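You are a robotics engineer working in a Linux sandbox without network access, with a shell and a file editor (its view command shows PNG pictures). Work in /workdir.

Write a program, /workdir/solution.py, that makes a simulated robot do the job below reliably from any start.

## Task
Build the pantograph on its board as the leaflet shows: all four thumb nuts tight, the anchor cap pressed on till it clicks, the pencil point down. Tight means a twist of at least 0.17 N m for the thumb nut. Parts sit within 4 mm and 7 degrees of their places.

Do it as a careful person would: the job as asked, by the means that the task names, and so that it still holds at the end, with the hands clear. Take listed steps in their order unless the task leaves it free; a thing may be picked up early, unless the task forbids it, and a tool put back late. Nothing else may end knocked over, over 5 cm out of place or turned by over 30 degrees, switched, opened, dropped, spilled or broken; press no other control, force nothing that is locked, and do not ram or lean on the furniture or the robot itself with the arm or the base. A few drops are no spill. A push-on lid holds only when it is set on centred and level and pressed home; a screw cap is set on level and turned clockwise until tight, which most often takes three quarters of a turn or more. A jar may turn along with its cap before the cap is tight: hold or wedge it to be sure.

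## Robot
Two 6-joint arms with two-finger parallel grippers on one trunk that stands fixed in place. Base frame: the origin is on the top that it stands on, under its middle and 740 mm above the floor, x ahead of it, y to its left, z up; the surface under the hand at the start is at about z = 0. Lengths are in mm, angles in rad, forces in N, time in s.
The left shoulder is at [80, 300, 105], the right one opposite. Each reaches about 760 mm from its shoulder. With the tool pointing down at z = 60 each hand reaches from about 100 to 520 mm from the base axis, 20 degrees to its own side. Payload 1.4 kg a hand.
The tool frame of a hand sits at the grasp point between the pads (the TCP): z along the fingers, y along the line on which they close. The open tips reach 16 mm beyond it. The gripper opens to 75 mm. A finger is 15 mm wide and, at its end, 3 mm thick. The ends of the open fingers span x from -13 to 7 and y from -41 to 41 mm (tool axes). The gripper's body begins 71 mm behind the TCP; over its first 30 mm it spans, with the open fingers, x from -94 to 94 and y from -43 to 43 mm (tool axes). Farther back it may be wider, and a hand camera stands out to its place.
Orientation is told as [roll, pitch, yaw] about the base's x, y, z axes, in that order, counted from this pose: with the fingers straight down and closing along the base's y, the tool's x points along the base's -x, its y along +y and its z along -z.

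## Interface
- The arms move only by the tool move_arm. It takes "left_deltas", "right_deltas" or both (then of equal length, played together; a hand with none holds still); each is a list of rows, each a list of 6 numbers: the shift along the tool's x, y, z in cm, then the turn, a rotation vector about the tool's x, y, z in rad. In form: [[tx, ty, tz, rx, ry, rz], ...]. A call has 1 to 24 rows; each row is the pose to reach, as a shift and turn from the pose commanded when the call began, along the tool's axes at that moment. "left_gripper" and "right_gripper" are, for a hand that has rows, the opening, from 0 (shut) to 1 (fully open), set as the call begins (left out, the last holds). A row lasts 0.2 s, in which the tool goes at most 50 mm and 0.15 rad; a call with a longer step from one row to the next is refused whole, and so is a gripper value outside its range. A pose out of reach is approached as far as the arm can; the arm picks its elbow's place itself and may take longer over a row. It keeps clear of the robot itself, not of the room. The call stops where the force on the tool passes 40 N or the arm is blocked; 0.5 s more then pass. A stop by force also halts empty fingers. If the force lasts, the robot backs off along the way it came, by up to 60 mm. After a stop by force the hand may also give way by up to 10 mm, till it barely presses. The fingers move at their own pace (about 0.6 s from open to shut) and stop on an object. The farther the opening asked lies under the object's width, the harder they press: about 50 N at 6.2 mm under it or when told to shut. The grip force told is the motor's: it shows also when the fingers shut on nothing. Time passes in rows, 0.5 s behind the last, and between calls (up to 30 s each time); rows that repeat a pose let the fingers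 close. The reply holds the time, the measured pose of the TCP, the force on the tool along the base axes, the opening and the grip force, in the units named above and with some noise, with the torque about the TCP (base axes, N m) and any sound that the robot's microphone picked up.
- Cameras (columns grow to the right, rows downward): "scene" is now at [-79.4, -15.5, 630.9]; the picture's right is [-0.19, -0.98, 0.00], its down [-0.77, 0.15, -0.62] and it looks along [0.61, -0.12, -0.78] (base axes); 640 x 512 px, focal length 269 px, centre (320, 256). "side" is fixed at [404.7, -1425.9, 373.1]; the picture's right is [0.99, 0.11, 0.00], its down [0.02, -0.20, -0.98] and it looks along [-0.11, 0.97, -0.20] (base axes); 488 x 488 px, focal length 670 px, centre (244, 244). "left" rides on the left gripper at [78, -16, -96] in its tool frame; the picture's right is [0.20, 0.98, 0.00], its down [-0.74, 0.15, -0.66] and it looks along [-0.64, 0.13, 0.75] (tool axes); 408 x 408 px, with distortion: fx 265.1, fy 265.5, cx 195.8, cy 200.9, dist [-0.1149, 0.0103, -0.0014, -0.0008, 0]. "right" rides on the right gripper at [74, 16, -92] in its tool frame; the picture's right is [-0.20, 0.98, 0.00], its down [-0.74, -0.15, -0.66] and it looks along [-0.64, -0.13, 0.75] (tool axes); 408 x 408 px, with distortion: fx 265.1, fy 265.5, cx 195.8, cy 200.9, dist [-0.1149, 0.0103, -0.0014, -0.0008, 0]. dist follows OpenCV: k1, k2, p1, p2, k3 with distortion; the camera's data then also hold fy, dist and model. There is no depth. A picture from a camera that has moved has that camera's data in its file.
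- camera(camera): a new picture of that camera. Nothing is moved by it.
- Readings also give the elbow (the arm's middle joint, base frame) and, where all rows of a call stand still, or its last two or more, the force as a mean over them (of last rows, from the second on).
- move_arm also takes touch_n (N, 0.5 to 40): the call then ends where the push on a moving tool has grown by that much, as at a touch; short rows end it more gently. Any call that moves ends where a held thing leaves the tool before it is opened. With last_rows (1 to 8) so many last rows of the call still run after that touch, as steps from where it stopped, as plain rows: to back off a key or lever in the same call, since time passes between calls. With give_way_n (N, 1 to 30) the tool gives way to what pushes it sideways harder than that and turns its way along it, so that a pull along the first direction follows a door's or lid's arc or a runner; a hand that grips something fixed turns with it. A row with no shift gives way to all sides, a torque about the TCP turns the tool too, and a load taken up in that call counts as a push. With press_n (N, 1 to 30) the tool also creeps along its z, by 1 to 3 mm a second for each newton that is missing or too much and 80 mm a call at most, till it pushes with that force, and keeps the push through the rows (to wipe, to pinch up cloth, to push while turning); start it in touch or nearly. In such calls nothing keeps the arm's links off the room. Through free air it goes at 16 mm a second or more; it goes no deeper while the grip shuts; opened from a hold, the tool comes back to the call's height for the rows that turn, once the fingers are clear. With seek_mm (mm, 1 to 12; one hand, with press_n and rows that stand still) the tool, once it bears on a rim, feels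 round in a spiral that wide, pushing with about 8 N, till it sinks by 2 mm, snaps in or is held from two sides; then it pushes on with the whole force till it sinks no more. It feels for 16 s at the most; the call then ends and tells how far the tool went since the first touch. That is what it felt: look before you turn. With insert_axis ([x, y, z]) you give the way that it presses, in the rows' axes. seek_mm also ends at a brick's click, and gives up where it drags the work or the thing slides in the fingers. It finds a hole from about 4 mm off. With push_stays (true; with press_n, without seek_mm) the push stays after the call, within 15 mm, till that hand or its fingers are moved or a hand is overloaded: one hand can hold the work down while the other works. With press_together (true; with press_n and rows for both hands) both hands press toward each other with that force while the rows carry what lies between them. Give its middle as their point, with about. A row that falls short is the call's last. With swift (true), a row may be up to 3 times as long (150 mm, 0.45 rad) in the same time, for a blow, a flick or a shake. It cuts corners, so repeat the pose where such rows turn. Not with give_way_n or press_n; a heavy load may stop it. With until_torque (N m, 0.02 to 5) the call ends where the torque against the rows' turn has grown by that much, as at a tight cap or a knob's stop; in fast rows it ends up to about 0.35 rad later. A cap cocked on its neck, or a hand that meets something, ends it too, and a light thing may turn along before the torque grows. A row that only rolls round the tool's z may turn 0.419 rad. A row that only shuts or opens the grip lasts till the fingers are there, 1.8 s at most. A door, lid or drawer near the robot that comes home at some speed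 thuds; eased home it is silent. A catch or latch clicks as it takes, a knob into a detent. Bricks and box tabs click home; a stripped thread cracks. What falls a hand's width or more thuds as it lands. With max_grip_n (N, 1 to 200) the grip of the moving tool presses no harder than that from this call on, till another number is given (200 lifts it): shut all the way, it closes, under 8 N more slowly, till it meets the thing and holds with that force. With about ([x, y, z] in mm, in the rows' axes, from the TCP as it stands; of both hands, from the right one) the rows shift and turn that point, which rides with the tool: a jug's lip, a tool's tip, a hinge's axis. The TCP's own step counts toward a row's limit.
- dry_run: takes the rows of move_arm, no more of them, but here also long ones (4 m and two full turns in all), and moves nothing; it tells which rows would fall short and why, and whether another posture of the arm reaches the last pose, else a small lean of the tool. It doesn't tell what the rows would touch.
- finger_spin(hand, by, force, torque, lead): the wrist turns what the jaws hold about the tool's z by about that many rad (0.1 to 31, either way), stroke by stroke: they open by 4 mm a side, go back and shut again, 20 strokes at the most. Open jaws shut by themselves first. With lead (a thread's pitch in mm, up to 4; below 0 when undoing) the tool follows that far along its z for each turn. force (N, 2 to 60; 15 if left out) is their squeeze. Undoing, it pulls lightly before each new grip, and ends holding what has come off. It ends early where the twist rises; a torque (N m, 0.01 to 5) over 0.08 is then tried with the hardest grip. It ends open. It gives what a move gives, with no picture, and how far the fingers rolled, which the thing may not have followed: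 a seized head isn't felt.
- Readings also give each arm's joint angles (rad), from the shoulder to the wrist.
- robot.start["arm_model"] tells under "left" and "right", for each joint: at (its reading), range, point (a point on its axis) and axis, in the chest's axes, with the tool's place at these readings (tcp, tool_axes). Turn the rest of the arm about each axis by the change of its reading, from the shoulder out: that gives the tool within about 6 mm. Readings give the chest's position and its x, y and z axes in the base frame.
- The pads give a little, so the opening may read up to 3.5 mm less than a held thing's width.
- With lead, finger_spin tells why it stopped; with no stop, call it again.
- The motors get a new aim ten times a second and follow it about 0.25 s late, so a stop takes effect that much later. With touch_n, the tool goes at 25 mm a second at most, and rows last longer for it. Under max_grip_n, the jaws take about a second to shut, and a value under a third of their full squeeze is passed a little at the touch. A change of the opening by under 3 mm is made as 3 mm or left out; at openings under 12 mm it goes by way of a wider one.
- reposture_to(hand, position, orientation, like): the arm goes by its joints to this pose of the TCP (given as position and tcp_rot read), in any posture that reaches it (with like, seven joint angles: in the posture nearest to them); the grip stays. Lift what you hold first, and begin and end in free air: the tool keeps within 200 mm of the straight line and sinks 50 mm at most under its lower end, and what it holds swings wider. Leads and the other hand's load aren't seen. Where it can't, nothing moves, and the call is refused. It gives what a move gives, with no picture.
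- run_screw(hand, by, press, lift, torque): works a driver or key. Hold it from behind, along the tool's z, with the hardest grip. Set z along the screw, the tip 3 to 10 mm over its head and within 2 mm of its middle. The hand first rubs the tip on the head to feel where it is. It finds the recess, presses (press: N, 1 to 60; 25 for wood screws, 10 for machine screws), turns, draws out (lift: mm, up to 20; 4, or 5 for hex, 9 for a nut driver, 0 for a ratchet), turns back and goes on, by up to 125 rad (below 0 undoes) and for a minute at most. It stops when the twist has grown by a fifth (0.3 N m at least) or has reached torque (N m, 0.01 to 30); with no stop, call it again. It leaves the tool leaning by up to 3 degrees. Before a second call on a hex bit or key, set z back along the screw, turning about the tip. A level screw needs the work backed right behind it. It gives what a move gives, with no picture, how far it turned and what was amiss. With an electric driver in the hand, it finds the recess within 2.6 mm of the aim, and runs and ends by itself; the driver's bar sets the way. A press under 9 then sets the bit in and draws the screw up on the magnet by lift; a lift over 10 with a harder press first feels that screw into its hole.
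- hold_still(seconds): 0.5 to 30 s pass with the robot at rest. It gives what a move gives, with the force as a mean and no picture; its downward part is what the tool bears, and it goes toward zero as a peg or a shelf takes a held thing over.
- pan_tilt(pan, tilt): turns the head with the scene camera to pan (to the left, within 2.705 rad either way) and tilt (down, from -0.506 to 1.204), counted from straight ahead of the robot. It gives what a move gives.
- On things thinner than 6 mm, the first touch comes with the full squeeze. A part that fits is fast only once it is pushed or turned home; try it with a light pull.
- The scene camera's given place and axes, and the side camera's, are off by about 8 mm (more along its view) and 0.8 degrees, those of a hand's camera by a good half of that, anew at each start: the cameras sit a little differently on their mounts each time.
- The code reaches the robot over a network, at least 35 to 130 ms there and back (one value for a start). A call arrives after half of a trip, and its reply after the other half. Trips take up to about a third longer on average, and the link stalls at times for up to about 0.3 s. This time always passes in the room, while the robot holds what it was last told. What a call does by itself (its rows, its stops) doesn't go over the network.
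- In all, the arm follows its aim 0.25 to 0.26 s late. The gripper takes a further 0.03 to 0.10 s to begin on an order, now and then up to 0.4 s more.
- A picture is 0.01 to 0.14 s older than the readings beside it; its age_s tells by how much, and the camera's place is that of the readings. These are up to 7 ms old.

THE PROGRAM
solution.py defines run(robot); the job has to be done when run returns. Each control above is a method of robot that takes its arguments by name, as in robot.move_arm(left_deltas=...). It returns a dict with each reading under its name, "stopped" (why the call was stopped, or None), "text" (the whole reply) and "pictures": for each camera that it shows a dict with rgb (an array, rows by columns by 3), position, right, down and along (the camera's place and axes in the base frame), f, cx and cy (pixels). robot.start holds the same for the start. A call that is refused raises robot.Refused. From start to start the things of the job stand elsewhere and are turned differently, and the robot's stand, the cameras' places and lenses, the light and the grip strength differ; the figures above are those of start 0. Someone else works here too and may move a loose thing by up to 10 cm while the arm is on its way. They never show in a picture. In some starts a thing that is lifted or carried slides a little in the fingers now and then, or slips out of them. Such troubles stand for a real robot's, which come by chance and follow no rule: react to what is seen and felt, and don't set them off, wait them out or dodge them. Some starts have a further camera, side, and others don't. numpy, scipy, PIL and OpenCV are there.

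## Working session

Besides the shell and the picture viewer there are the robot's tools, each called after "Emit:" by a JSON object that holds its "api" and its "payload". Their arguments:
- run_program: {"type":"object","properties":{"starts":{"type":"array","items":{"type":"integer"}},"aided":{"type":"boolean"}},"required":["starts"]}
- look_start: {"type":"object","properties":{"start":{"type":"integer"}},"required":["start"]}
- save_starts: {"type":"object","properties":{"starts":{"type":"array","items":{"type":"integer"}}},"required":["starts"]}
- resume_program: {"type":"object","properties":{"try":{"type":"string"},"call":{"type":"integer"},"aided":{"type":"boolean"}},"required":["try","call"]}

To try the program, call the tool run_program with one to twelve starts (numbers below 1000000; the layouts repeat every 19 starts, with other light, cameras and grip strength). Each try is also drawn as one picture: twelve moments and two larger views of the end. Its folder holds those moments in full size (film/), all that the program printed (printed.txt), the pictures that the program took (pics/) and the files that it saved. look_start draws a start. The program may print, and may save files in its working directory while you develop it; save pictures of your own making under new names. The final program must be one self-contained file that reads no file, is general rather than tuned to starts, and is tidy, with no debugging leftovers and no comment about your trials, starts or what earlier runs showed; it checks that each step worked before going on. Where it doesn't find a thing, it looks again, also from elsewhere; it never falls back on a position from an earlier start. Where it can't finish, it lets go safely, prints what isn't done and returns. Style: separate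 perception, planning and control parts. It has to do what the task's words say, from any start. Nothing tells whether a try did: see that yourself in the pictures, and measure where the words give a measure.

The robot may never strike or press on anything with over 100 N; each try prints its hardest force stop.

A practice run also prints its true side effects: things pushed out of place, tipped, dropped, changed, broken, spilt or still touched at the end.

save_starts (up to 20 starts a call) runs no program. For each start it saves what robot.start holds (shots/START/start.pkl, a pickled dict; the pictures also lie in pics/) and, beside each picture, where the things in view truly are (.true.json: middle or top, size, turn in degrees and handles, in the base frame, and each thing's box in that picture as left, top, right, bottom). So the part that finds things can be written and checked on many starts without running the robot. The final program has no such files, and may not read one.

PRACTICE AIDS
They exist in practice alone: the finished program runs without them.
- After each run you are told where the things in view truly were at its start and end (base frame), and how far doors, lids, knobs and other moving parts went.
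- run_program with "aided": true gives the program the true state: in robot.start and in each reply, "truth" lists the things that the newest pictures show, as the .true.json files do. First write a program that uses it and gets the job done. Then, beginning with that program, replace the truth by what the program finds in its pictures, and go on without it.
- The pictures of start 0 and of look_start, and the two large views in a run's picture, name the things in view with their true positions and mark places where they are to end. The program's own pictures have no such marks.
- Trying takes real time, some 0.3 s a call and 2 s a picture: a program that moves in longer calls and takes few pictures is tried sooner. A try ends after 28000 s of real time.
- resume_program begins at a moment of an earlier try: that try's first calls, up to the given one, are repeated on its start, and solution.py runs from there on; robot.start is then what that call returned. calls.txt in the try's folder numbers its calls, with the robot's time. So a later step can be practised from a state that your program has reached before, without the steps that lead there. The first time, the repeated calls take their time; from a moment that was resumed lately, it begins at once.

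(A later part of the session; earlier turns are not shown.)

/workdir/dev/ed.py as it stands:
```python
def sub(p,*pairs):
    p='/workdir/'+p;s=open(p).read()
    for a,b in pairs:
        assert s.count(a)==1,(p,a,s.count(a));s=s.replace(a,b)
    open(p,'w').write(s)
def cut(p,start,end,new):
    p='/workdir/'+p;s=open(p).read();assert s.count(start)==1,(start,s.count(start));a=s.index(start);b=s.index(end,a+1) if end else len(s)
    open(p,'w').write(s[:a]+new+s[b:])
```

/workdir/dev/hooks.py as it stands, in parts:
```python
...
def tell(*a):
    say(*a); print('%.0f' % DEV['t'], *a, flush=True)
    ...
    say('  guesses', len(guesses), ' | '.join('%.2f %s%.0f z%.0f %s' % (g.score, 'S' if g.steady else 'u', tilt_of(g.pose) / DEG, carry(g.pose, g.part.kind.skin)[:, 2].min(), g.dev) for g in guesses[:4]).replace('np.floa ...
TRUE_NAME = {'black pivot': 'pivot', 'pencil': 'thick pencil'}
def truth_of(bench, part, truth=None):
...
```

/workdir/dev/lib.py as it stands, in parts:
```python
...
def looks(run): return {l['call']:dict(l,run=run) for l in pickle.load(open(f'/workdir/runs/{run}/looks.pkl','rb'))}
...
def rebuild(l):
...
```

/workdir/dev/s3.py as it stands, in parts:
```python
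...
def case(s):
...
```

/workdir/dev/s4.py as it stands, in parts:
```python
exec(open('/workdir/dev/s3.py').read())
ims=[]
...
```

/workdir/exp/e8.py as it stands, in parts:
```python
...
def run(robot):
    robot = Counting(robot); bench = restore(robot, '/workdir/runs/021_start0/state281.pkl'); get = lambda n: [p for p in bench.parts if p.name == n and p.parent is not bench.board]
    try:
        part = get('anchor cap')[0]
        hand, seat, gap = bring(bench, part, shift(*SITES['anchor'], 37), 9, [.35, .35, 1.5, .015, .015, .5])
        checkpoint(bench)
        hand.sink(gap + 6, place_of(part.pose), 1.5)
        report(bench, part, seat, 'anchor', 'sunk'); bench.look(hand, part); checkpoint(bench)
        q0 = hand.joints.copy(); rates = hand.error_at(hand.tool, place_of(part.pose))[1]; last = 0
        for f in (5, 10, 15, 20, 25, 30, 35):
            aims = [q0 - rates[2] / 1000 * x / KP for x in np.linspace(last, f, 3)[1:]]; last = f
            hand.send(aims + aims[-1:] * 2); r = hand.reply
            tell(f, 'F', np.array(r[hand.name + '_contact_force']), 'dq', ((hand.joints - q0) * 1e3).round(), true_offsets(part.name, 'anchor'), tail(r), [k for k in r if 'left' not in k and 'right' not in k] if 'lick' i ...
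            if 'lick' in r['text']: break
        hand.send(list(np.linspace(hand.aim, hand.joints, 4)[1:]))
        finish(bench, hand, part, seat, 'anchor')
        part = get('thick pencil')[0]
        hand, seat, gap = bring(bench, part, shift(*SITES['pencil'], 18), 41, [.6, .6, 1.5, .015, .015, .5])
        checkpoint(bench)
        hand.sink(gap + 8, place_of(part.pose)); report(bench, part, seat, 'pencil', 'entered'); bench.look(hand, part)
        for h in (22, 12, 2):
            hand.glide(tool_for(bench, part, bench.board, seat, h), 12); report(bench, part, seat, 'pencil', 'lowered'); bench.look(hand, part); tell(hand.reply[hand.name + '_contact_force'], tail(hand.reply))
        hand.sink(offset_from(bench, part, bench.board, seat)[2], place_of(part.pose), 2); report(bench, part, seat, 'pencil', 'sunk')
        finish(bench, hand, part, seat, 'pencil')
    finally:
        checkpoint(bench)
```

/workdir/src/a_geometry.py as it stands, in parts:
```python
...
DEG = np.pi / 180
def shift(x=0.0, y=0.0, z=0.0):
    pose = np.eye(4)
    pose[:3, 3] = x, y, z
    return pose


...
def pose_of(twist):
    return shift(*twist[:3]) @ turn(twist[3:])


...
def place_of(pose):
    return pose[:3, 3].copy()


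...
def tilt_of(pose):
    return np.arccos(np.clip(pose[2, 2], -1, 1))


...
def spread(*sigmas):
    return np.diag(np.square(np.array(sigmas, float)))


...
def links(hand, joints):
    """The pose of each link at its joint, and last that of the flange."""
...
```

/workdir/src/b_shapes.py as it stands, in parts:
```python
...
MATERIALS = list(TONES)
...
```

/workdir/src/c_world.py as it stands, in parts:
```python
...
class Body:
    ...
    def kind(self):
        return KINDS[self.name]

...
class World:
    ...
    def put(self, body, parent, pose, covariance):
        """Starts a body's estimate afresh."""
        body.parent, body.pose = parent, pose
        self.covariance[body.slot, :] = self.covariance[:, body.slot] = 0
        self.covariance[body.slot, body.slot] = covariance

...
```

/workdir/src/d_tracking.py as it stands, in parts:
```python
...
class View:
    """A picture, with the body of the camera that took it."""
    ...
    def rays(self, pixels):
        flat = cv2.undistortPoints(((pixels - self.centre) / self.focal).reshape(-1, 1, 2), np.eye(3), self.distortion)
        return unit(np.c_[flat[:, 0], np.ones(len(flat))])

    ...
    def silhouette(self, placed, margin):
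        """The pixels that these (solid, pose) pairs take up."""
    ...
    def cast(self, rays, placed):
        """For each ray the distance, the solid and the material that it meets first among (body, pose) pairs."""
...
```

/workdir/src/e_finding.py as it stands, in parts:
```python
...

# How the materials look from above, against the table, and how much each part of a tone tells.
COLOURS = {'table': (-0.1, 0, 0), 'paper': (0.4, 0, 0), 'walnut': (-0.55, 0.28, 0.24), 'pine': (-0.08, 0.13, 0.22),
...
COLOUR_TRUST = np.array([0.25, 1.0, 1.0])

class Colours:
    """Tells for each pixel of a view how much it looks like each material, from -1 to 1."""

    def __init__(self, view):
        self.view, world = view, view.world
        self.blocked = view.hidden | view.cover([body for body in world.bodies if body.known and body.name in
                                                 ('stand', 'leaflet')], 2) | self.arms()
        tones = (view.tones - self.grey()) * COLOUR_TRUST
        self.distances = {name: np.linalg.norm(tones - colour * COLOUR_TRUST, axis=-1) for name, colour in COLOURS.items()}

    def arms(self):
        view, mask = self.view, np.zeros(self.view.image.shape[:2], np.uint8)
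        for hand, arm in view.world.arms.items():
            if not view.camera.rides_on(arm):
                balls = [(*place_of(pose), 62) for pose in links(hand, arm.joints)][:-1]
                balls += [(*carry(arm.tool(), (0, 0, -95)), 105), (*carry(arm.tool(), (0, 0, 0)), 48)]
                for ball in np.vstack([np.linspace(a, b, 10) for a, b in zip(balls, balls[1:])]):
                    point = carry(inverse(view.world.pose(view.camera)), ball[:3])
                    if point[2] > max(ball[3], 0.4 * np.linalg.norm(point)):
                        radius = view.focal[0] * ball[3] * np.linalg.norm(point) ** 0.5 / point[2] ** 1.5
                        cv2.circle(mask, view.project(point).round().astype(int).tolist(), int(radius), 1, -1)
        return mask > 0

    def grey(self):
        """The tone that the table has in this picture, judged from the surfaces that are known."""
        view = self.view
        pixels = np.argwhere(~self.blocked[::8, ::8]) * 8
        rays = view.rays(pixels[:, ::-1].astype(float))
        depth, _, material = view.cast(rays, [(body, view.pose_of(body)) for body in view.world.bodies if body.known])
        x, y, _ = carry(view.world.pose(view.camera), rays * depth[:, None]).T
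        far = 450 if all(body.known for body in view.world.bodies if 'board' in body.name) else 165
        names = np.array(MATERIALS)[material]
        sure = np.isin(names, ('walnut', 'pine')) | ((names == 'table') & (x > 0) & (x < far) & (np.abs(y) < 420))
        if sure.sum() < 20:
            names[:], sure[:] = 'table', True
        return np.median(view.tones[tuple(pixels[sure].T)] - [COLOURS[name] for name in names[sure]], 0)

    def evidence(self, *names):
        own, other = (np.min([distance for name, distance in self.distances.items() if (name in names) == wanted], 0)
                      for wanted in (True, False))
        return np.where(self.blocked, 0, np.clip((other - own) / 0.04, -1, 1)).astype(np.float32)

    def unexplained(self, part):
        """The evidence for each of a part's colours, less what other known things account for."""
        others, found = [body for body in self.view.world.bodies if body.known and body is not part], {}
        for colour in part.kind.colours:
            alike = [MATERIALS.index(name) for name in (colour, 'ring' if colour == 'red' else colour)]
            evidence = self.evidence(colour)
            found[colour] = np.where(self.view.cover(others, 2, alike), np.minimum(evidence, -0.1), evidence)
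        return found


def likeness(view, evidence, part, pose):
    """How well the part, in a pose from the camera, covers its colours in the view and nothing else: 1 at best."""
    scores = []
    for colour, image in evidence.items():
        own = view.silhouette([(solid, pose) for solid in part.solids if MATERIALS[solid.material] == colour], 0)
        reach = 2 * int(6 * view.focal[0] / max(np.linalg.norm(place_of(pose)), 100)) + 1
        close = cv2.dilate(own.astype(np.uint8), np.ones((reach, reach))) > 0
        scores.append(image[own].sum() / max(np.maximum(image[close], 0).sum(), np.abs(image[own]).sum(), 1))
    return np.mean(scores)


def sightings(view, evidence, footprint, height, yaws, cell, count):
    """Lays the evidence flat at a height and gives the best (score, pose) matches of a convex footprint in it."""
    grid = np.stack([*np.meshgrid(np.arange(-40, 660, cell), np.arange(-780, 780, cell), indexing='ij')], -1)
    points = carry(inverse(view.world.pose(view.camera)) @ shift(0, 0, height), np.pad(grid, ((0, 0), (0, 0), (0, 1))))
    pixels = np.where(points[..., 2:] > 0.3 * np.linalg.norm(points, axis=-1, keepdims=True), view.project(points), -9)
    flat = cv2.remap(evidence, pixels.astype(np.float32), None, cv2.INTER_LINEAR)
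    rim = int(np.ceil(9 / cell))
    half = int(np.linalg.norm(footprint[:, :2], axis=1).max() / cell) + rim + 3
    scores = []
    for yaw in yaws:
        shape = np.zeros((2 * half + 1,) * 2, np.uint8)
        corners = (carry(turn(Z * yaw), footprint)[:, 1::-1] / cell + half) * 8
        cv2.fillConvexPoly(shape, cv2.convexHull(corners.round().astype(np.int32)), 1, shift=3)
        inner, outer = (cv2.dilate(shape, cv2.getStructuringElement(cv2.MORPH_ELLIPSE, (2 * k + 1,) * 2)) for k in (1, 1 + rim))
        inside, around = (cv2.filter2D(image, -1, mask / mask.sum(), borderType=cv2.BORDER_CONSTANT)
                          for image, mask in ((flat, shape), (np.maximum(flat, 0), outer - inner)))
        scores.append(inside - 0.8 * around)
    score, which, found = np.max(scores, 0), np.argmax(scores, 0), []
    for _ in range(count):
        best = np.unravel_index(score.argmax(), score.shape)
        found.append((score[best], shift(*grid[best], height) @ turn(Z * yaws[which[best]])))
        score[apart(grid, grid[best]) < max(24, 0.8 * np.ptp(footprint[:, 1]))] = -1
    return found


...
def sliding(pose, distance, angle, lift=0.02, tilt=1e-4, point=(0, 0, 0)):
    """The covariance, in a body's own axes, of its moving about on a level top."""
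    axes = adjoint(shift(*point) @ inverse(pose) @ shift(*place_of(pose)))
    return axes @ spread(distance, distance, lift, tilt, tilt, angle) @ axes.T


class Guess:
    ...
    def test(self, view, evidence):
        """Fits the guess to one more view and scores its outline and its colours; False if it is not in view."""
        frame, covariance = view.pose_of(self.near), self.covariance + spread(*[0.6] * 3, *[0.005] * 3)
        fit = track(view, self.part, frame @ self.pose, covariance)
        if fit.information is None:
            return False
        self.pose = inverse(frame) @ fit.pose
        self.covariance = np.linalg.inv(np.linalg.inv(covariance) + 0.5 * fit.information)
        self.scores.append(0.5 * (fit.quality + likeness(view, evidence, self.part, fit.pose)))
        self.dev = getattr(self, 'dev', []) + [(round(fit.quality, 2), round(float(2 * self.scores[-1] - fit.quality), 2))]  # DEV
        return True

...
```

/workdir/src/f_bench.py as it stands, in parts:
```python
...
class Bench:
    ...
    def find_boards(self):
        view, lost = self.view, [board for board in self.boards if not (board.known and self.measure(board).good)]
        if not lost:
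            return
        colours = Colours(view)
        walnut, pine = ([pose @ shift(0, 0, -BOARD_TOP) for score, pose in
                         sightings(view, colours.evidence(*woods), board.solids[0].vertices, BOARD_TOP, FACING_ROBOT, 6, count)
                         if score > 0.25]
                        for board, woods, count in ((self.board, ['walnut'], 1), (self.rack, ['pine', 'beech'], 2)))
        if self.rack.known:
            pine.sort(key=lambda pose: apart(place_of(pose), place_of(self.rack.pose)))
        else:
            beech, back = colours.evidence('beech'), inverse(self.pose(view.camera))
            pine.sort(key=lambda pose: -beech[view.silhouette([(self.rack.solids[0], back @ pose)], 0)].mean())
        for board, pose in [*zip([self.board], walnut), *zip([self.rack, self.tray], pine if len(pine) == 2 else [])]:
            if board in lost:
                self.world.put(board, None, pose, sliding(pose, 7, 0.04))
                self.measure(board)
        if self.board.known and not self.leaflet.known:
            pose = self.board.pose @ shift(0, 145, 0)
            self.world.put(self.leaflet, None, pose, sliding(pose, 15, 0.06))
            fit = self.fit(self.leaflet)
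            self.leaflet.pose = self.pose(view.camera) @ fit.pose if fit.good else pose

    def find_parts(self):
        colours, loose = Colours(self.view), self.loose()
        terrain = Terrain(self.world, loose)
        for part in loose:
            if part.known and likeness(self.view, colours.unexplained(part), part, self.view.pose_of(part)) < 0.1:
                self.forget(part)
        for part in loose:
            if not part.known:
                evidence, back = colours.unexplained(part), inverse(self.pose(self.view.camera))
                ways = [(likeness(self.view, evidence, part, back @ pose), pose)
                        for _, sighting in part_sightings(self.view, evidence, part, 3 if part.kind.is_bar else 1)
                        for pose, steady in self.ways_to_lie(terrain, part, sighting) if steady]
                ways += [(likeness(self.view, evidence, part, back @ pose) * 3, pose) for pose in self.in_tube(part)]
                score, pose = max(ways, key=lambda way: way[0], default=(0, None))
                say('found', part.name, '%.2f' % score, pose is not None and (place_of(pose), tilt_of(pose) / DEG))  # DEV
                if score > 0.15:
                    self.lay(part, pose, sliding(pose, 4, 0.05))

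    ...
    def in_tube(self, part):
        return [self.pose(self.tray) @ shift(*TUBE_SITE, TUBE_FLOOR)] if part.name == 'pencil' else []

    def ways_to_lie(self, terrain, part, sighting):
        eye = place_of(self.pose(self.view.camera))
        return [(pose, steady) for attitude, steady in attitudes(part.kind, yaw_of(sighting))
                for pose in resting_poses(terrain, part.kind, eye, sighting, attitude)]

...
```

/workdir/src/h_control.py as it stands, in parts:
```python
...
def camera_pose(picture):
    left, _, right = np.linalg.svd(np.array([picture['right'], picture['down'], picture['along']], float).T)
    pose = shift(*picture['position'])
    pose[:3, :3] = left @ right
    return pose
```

View /workdir/tmp/s.png

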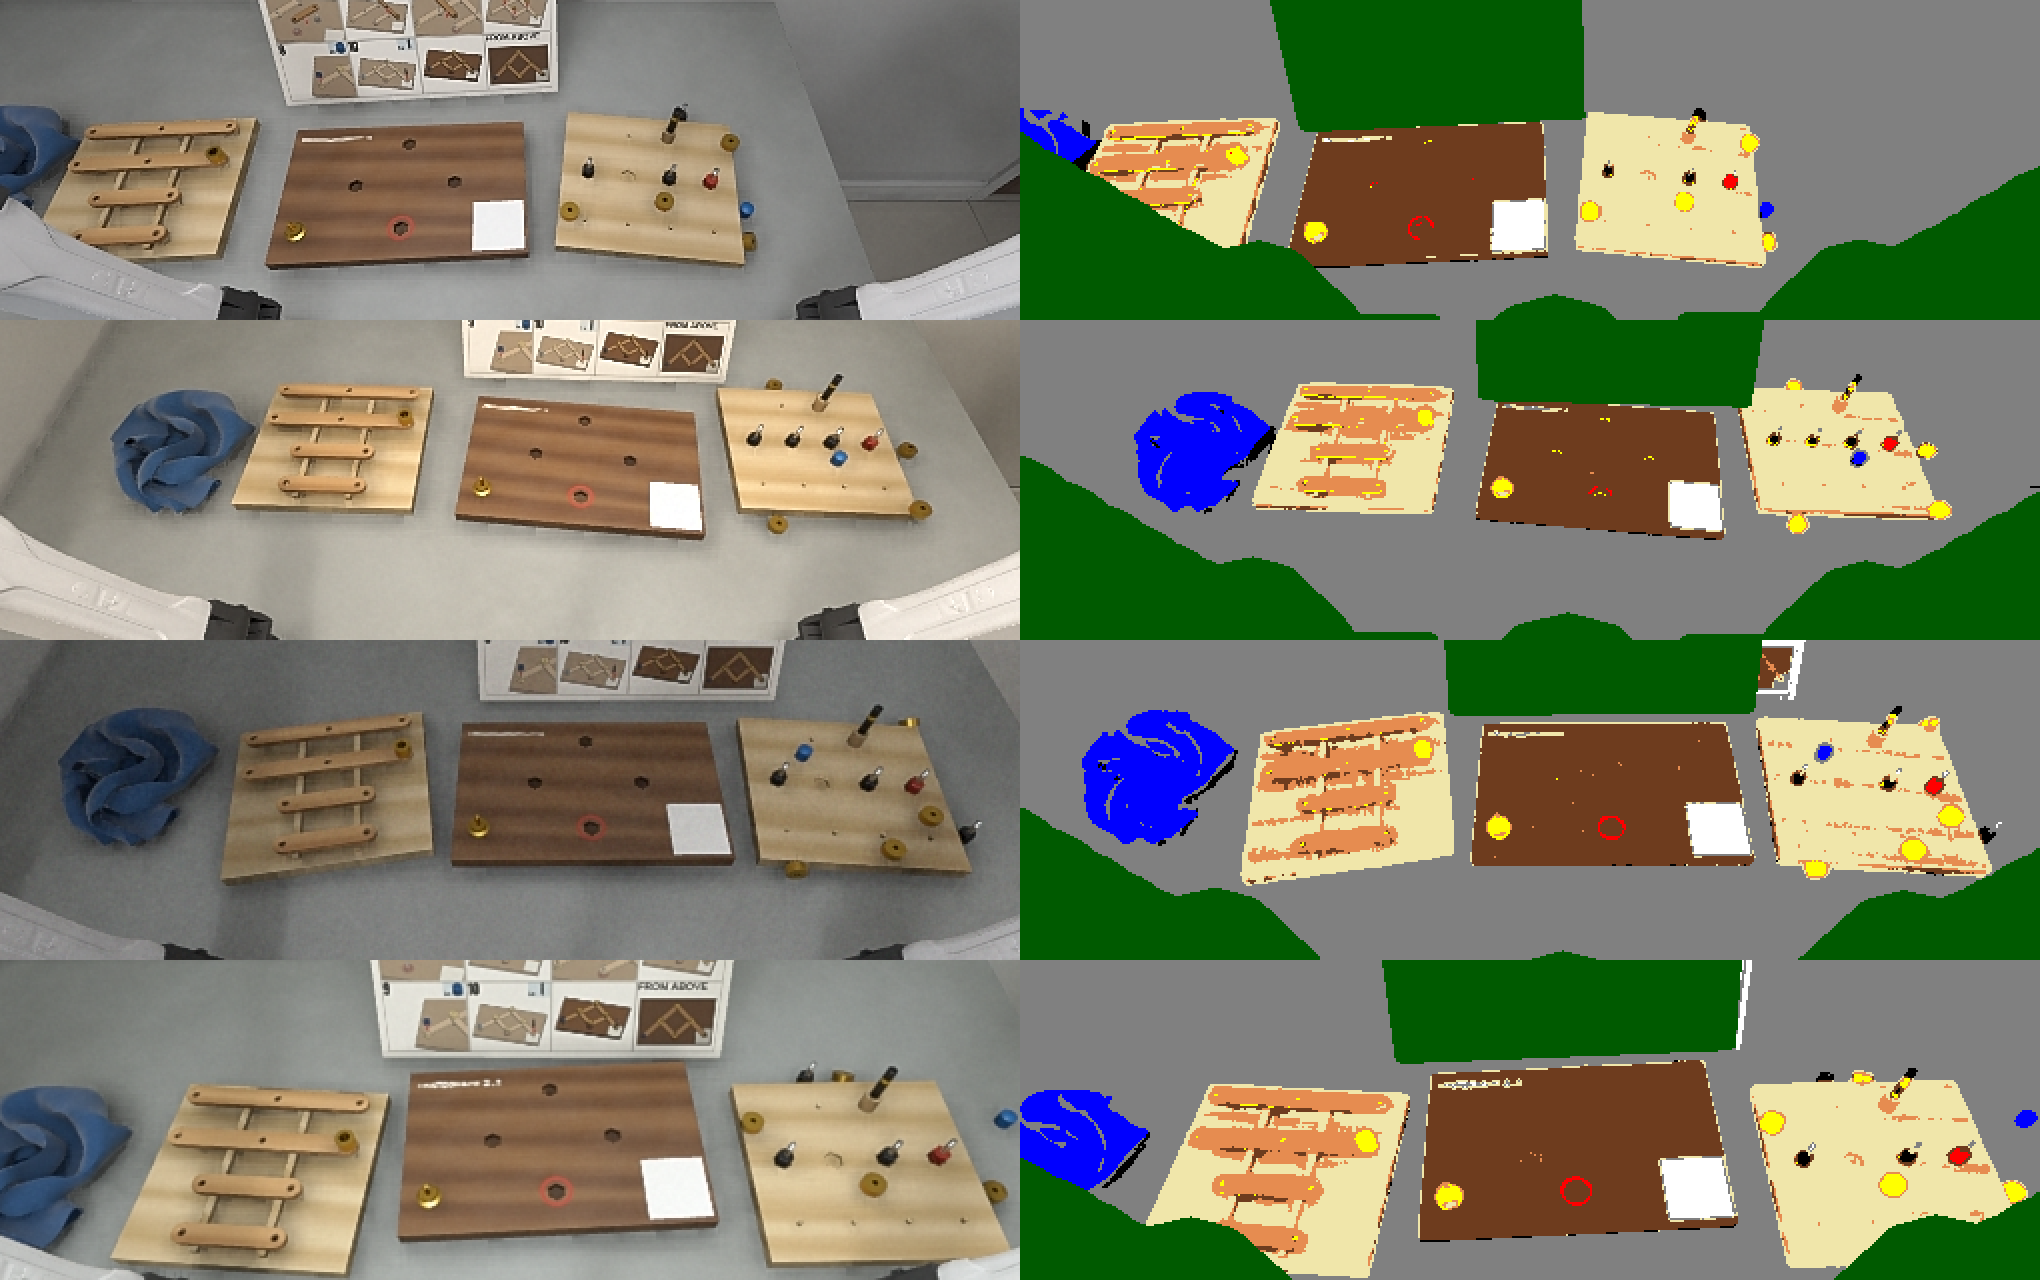

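```bash
cd /workdir; cat > dev/s5.py <<'EOF'
exec(open('/workdir/dev/s3.py').read())
def stats(view,tag,names):
    c=Colours(view);W=view.world;H,Wd=view.image.shape[:2];g=c.grey()
    px=np.stack(np.meshgrid(np.arange(float(Wd)),np.arange(float(H))),-1).reshape(-1,2)
    d,h,m=view.cast(view.rays(px),[(o,view.pose_of(o)) for o in W.bodies if o.known and o.solids]);m=m.reshape(H,Wd);out=[]
    for n in names:
        k=(cv2.erode((m==MATERIALS.index(n)).astype(np.uint8),np.ones((3,3)))>0)&~c.blocked
        if k.sum()>15:
            t=view.tones[k]-g;f=t[:,1]-.6*t[:,2];q=lambda a:'%d/%d/%d'%tuple(100*np.percentile(a,[10,50,90]))
            out.append('%s L%s r%s y%s f%s'%(n[:3],q(t[:,0]),q(t[:,1]),q(t[:,2]),q(f)))
    print(tag,' | '.join(out))
for s in (22,25,27,31,33,34,35,37):
    b,tr=case(s);b.head.pose=camera_pose(b.robot.pic);b.view=View(b.world,b.head_camera,b.robot.pic);b.find_boards()
    for p,v in zip(b.parts[1:5],(28,84,-28,-84)): b.world.put(p,b.rack,shift(0,v,26),np.zeros((6,6)))
    stats(b.view,s,('pine','beech'))
for run in ('016_start19','020_start0','021_start0'):
    L=looks(run)
    for k in list(L)[::14]:
        l=L[k];l['bodies']=[({'pivot':'black pivot','thick pencil':'pencil'}.get(n,n),p,q) for n,p,q in l['bodies']]
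        W,v=rebuild(l);stats(v,k,('pine','beech','black','brass'))
EOF
python dev/s5.py
```

```text
22 pin L-43/-5/6 r11/13/16 y18/22/27 f-1/0/1 | bee L-27/-20/-11 r19/21/23 y27/31/33 f2/3/4
25 pin L-42/-11/0 r11/13/15 y18/22/27 f-1/0/0 | bee L-33/-23/-15 r19/21/24 y26/30/33 f2/3/4
27 pin L-53/-10/0 r11/13/15 y18/22/27 f-1/0/0 | bee L-34/-23/-15 r20/22/25 y27/31/34 f2/3/4
31 pin L-49/-10/4 r11/13/16 y19/23/28 f-2/0/1 | bee L-47/-20/-12 r20/23/27 y28/31/36 f2/4/7
33 pin L-49/-7/2 r11/13/16 y18/22/27 f-2/0/1 | bee L-37/-23/-15 r20/22/26 y27/31/34 f2/3/6
34 pin L-48/-8/2 r11/13/16 y19/22/27 f-1/0/1 | bee L-27/-18/-12 r18/21/24 y26/30/33 f2/3/4
35 pin L-39/-7/5 r11/13/15 y18/22/27 f-1/0/0 | bee L-30/-19/-9 r20/21/23 y27/30/33 f2/3/4
37 pin L-43/-9/1 r11/13/15 y18/22/26 f0/0/1 | bee L-29/-19/-14 r19/21/24 y26/29/32 f3/3/4Traceback (most recent call last):
  File "/workdir/dev/s5.py", line 17, in <module>
    L=looks(run)
  File "<string>", line 58, in looks
FileNotFoundError: [Errno 2] No such file or directory: '/workdir/runs/016_start19/looks.pkl'
```

```bash
cd /workdir; sed -i "s/for s in (22,25,27,31,33,34,35,37):/for s in ():/; s/('016_start19','020_start0','021_start0')/('019_start0','021_start0')/; s/::14/::9/" dev/s5.py; ls runs/*/looks.pkl; python dev/s5.py 2>&1 | cut -c1-260 | head -24
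```

```text
runs/018_start0/looks.pkl
runs/021_start0/looks.pkl
runs/022_start0/looks.pkl
runs/023_start0/looks.pkl
runs/024_start0/looks.pkl
runs/025_start0/looks.pkl
runs/026_start0/looks.pkl
runs/027_start22/looks.pkl
runs/027_start25/looks.pkl
runs/027_start27/looks.pkl
runs/027_start31/looks.pkl
runs/027_start33/looks.pkl
runs/027_start34/looks.pkl
runs/027_start35/looks.pkl
runs/027_start37/looks.pkl
Traceback (most recent call last):
  File "/workdir/dev/s5.py", line 17, in <module>
    L=looks(run)
  File "<string>", line 58, in looks
FileNotFoundError: [Errno 2] No such file or directory: '/workdir/runs/019_start0/looks.pkl'
```

```bash
cd /workdir; sed -i "s/('019_start0','021_start0')/('018_start0','021_start0')/" dev/s5.py; python dev/s5.py 2>&1 | cut -c1-260 | head -24
```

```text
156 pin L-77/-18/7 r10/13/16 y17/22/28 f-2/0/1 | bee L-56/-29/-3 r18/21/25 y22/30/33 f2/4/7 | bla L-226/-160/-112 r13/27/36 y7/23/35 f7/11/22
177 pin L-66/7/17 r10/13/16 y18/22/27 f-1/0/1 | bee L-92/-28/-11 r21/23/29 y27/31/37 f2/4/8 | bla L-236/-219/-201 r7/20/31 y3/15/35 f-2/10/23 | bra L-82/-65/-52 r25/33/36 y73/97/108 f-31/-24/-14
201 pin L-63/9/18 r5/12/16 y18/22/27 f-5/-1/1 | bee L-84/-30/-10 r21/24/30 y28/31/38 f3/4/8 | bla L-234/-218/-196 r13/25/35 y2/20/40 f1/12/21 | bra L-81/-61/-36 r16/28/33 y35/82/100 f-26/-20/-5
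223 pin L-84/-21/-3 r12/15/18 y19/23/29 f0/1/2 | bee L-66/-4/3 r12/18/25 y17/23/31 f1/4/7 | bra L-143/-113/-68 r27/35/42 y70/79/92 f-18/-14/-4
250 pin L-59/-12/3 r10/13/15 y18/22/27 f-2/0/1 | bee L-64/-43/-22 r20/23/28 y26/30/34 f2/5/8 | bra L-119/-72/-35 r24/33/40 y50/72/99 f-21/-14/2
270 pin L-7/0/4 r10/12/16 y15/18/25 f0/1/2 | bee L-124/-67/-28 r23/26/32 y13/26/32 f7/12/17 | bla L-49/-47/-45 r25/26/27 y31/33/34 f5/6/7 | bra L-63/-27/-18 r18/21/24 y7/21/23 f8/11/15
250 pin L-60/-12/4 r11/13/15 y18/22/28 f-2/0/1 | bee L-65/-43/-23 r20/23/27 y26/29/34 f2/5/9 | bra L-115/-74/-33 r23/33/41 y52/72/100 f-22/-14/0
271 pin L-69/7/16 r9/13/17 y18/22/27 f-1/0/1 | bee L-81/-19/-3 r20/23/27 y22/29/34 f4/6/8 | bra L-128/-108/-92 r45/48/50 y92/119/133 f-30/-23/-9
```

```bash
cd /workdir/dev; python - <<'EOF'
from ed import *
cut('src/e_finding.py','# How the materials look from above','class Colours:','''# The tones that the materials have from above, against the table, and how much they vary.
COLOURS = {'table': ((-0.1, 0, 0), (0.35, 0.035, 0.045)), 'paper': ((0.4, 0, 0), (0.2, 0.035, 0.045)),
           'walnut': ((-0.55, 0.28, 0.24), (0.22, 0.04, 0.045)), 'pine': ((-0.1, 0.13, 0.22), (0.32, 0.026, 0.05)),
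           'beech': ((-0.25, 0.215, 0.3), (0.25, 0.026, 0.045)), 'brass': ((-0.65, 0.27, 0.75), (0.4, 0.08, 0.18)),
           'black': ((-1.6, 0.13, 0.15), (0.4, 0.13, 0.16)), 'red': ((-0.9, 0.75, 0.15), (0.35, 0.15, 0.13)),
           'blue': ((-0.6, -0.45, -0.35), (0.35, 0.15, 0.12))}
LOOK_ALIKES = {'red': ['ring'], 'black': ['walnut pocket', 'gripper']}


''')
sub('src/e_finding.py',
("""        tones = (view.tones - self.grey()) * COLOUR_TRUST
        self.distances = {name: np.linalg.norm(tones - colour * COLOUR_TRUST, axis=-1) for name, colour in COLOURS.items()}
""","""        tones = view.tones - self.grey()
        self.distances = {name: np.square((tones - mean) / sigma).sum(-1) / 2 + np.log(sigma).sum()
                          for name, (mean, sigma) in COLOURS.items()}
"""),
("[COLOURS[name] for name in names[sure]]","[COLOURS[name][0] for name in names[sure]]"),
("np.clip((other - own) / 0.04, -1, 1)","np.clip((other - own) / 1.5, -0.5, 1)"),
("(*place_of(pose), 62) for pose in links(hand, arm.joints)][:-1]","(*place_of(pose), radius) for pose, radius in zip(links(hand, arm.joints), (45, 42, 55, 50, 50))]"),
("for name in (colour, 'ring' if colour == 'red' else colour)]","for name in [colour] + LOOK_ALIKES.get(colour, [])]"),
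("like each material, from -1 to 1","like each material, from -0.5 to 1"))
cut('src/e_finding.py','def likeness(','def sightings(','''def likeness(view, evidence, part, pose):
    """How well the part, in a pose from the camera, covers its colours in the view and nothing else: 1 at best, and
    not a number where the view cannot tell."""
    others = [(body, view.pose_of(body)) for body in view.world.bodies if body.known and body.solids and body is not part]
    reach = 2 * int(6 * view.focal[0] / max(np.linalg.norm(place_of(pose)), 100)) + 1
    scores = []
    for colour, image in evidence.items():
        own = view.silhouette([(solid, pose) for solid in part.solids if MATERIALS[solid.material] == colour], 0)
        values = image[own]
        if np.count_nonzero(values) > 8:
            rays = view.rays(np.argwhere(own)[:, ::-1].astype(float))
            values = values[view.cast(rays, others)[0] > view.cast(rays, [(part, pose)])[0] - 3]
            close = image[cv2.dilate(own.astype(np.uint8), np.ones((reach, reach))) > 0]
            scores.append(values.sum() / max(np.maximum(close, 0).sum(), np.abs(values).sum(), 0.3 * own.sum()))
    return np.mean(scores) if scores else np.nan


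''')
sub('src/e_finding.py',("likeness(view, evidence, self.part, fit.pose)))","np.nan_to_num(likeness(view, evidence, self.part, fit.pose))))"))
sub('src/f_bench.py',
("""            self.world.put(self.leaflet, None, pose, sliding(pose, 15, 0.06))
            fit = self.fit(self.leaflet)
            self.leaflet.pose = self.pose(view.camera) @ fit.pose if fit.good else pose
""","""            self.world.put(self.leaflet, None, pose, spread(40, 20, 0.1, 1e-3, 1e-3, 0.06))
            fit = max((self.fit(self.leaflet) for _ in range(4)), key=lambda fit: fit.support)
            self.leaflet.pose = self.pose(view.camera) @ fit.pose if fit.quality > 0.3 else pose
"""),
("""                        for pose, steady in self.ways_to_lie(terrain, part, sighting) if steady]
                ways += [(likeness(self.view, evidence, part, back @ pose) * 3, pose) for pose in self.in_tube(part)]
                score, pose = max(ways, key=lambda way: way[0], default=(0, None))
""","""                        for pose, steady in self.ways_to_lie(terrain, part, sighting)
                        if steady and abs(tilt_of(pose) - part.kind.rests[0] * DEG) < 0.1]
                ways += [(likeness(self.view, evidence, part, back @ pose) * 3, pose) for pose in self.in_tube(part)]
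                score, pose = max(ways, key=lambda way: np.nan_to_num(way[0]), default=(0, None))
"""))
EOF
cd ..; python dev/s3.py 22 25 31 35 27 33 34 37
```

```text
22 10s pant [2. 1.] 0.1 | leaf [40.  3.] 0.3 | pencil [ 11.9 578.7] low 4.0/0.0 tilt 1/90 | thumb nut [-0.4  0.7] low -6.0/0.0 tilt 52/0
25 10s pant [-5. -4.] 0.1 | bar  [-8. -8.] 0.2 | socket bar MISSING | plain long bar [55.1  7.2] low 26.0/26.0 tilt 0/0 | thumb nut [-163.4 -516.4] low 0.0/18.0 tilt 0/0
31 10s pant [ 5. -6.] -0.5 | bar  [ 6. -7.] 0.3 | tracer pivot [6.8 1.7] low 13.0/13.0 tilt 0/0 | black pivot [ 6.7 -0.1] low 13.0/13.0 tilt 0/0 | black pivot [6.2 1.4] low 13.0/13.0 tilt 0/0 | black pivot [7.4 1.4] low 0.0/0.0 tilt 0/0 | thumb nut [2.4 2.1] low -5.0/0.0 tilt 90/0 | thumb nut [2.5 4.5] low -6.0/0.0 tilt 54/0
35 10s pant [-4. -4.] -0.7 | bar  [-1. -6.] -0.1 | thumb nut [2.  4.8] low -6.0/0.0 tilt 36/0 | anchor cap [0.3 6. ] low 0.0/0.0 tilt 0/0
27 10s pant [ 3. -1.] -0.3 | pivo [4. 0.] 0.2 | socket bar [-6.9 -2.1] low 26.0/26.0 tilt 0/0 | short bar [-4.8 -3.9] low 26.0/26.0 tilt 0/0 | short bar [-3.8 -4.8] low 26.0/26.0 tilt 0/0 | thumb nut MISSING
33 10s pant [ 5. -1.] -0.3 | pivo [5. 2.] 0.1 | short bar [-5.7 -2.3] low 26.0/26.0 tilt 0/0 | short bar [-4.6 -4.6] low 26.0/26.0 tilt 0/0 | black pivot MISSING | thumb nut [ 4.5 -4.1] low 18.0/18.0 tilt 0/0 | thumb nut [ 0.  -0.2] low -5.0/0.0 tilt 90/0 | thumb nut [-3.5  1.2] low -6.0/0.0 tilt 53/0
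34 10s pant [ 0. -7.] -0.5 | bar  [  2. -12.] -1.1 | pencil [128.8 451.2] low 4.0/0.0 tilt 1/90 | socket bar MISSING | plain long bar [ 56.5 -11.3] low 26.0/26.0 tilt 0/0 | short bar [-112.8   38.2] low 26.0/26.0 tilt 0/0 | black pivot [ 99.5 563.1] low 0.0/0.0 tilt 0/0 | black pivot [ 13.3 573.3] low 13.0/0.0 tilt 0/0 | thumb nut [ -86.9 -473.5] low 18.0/18.0 tilt 0/0
37 10s pant [18.  1.] -0.2 | pivo [15.  3.] 0.2 | pencil MISSING | socket bar MISSING | plain long bar [50.8 14.5] low 26.0/26.0 tilt 0/0 | short bar [-121.1   25.4] low 26.0/26.0 tilt 0/0 | black pivot [ 6.2 -3.8] low 0.0/0.0 tilt 0/0 | black pivot MISSING | black pivot MISSING | thumb nut [ 5.8 -2.4] low 18.0/18.0 tilt 0/0 | thumb nut [ 7.1 -3.7] low 18.0/18.0 tilt 0/0 | thumb nut [ 6.3 -5. ] low 18.0/18.0 tilt 0/0
```

```bash
cd /workdir && wc -l src/*.py && ls dev exp
```

```text
   157 src/a_geometry.py
   222 src/b_shapes.py
   179 src/c_world.py
   231 src/d_tracking.py
   235 src/e_finding.py
   202 src/f_bench.py
   217 src/g_planning.py
   239 src/h_control.py
   312 src/i_skills.py
   143 src/j_job.py
  2137 total
dev:
__pycache__
c1.py
c2.py
c3.py
c4.py
c5.py
c6.py
c7.py
c8.py
ed.py
hooks.py
k.py
kin0.py
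lib.py
m1.py
m2.py
m3.py
m4.py
plot.py
s1.py
s2.py
s3.py
s4.py
s5.py
t1.py
t2.py
t3.py
t4.py
t5.py
t6.py
t7.py
t8.py
t9.py
tri.py
v.py
v1.py

exp:
calib_data.py
common.py
e1.py
e2.py
e3.py
e4.py
e5.py
e6.py
e7.py
e8.py
f1.py
spin.py
```

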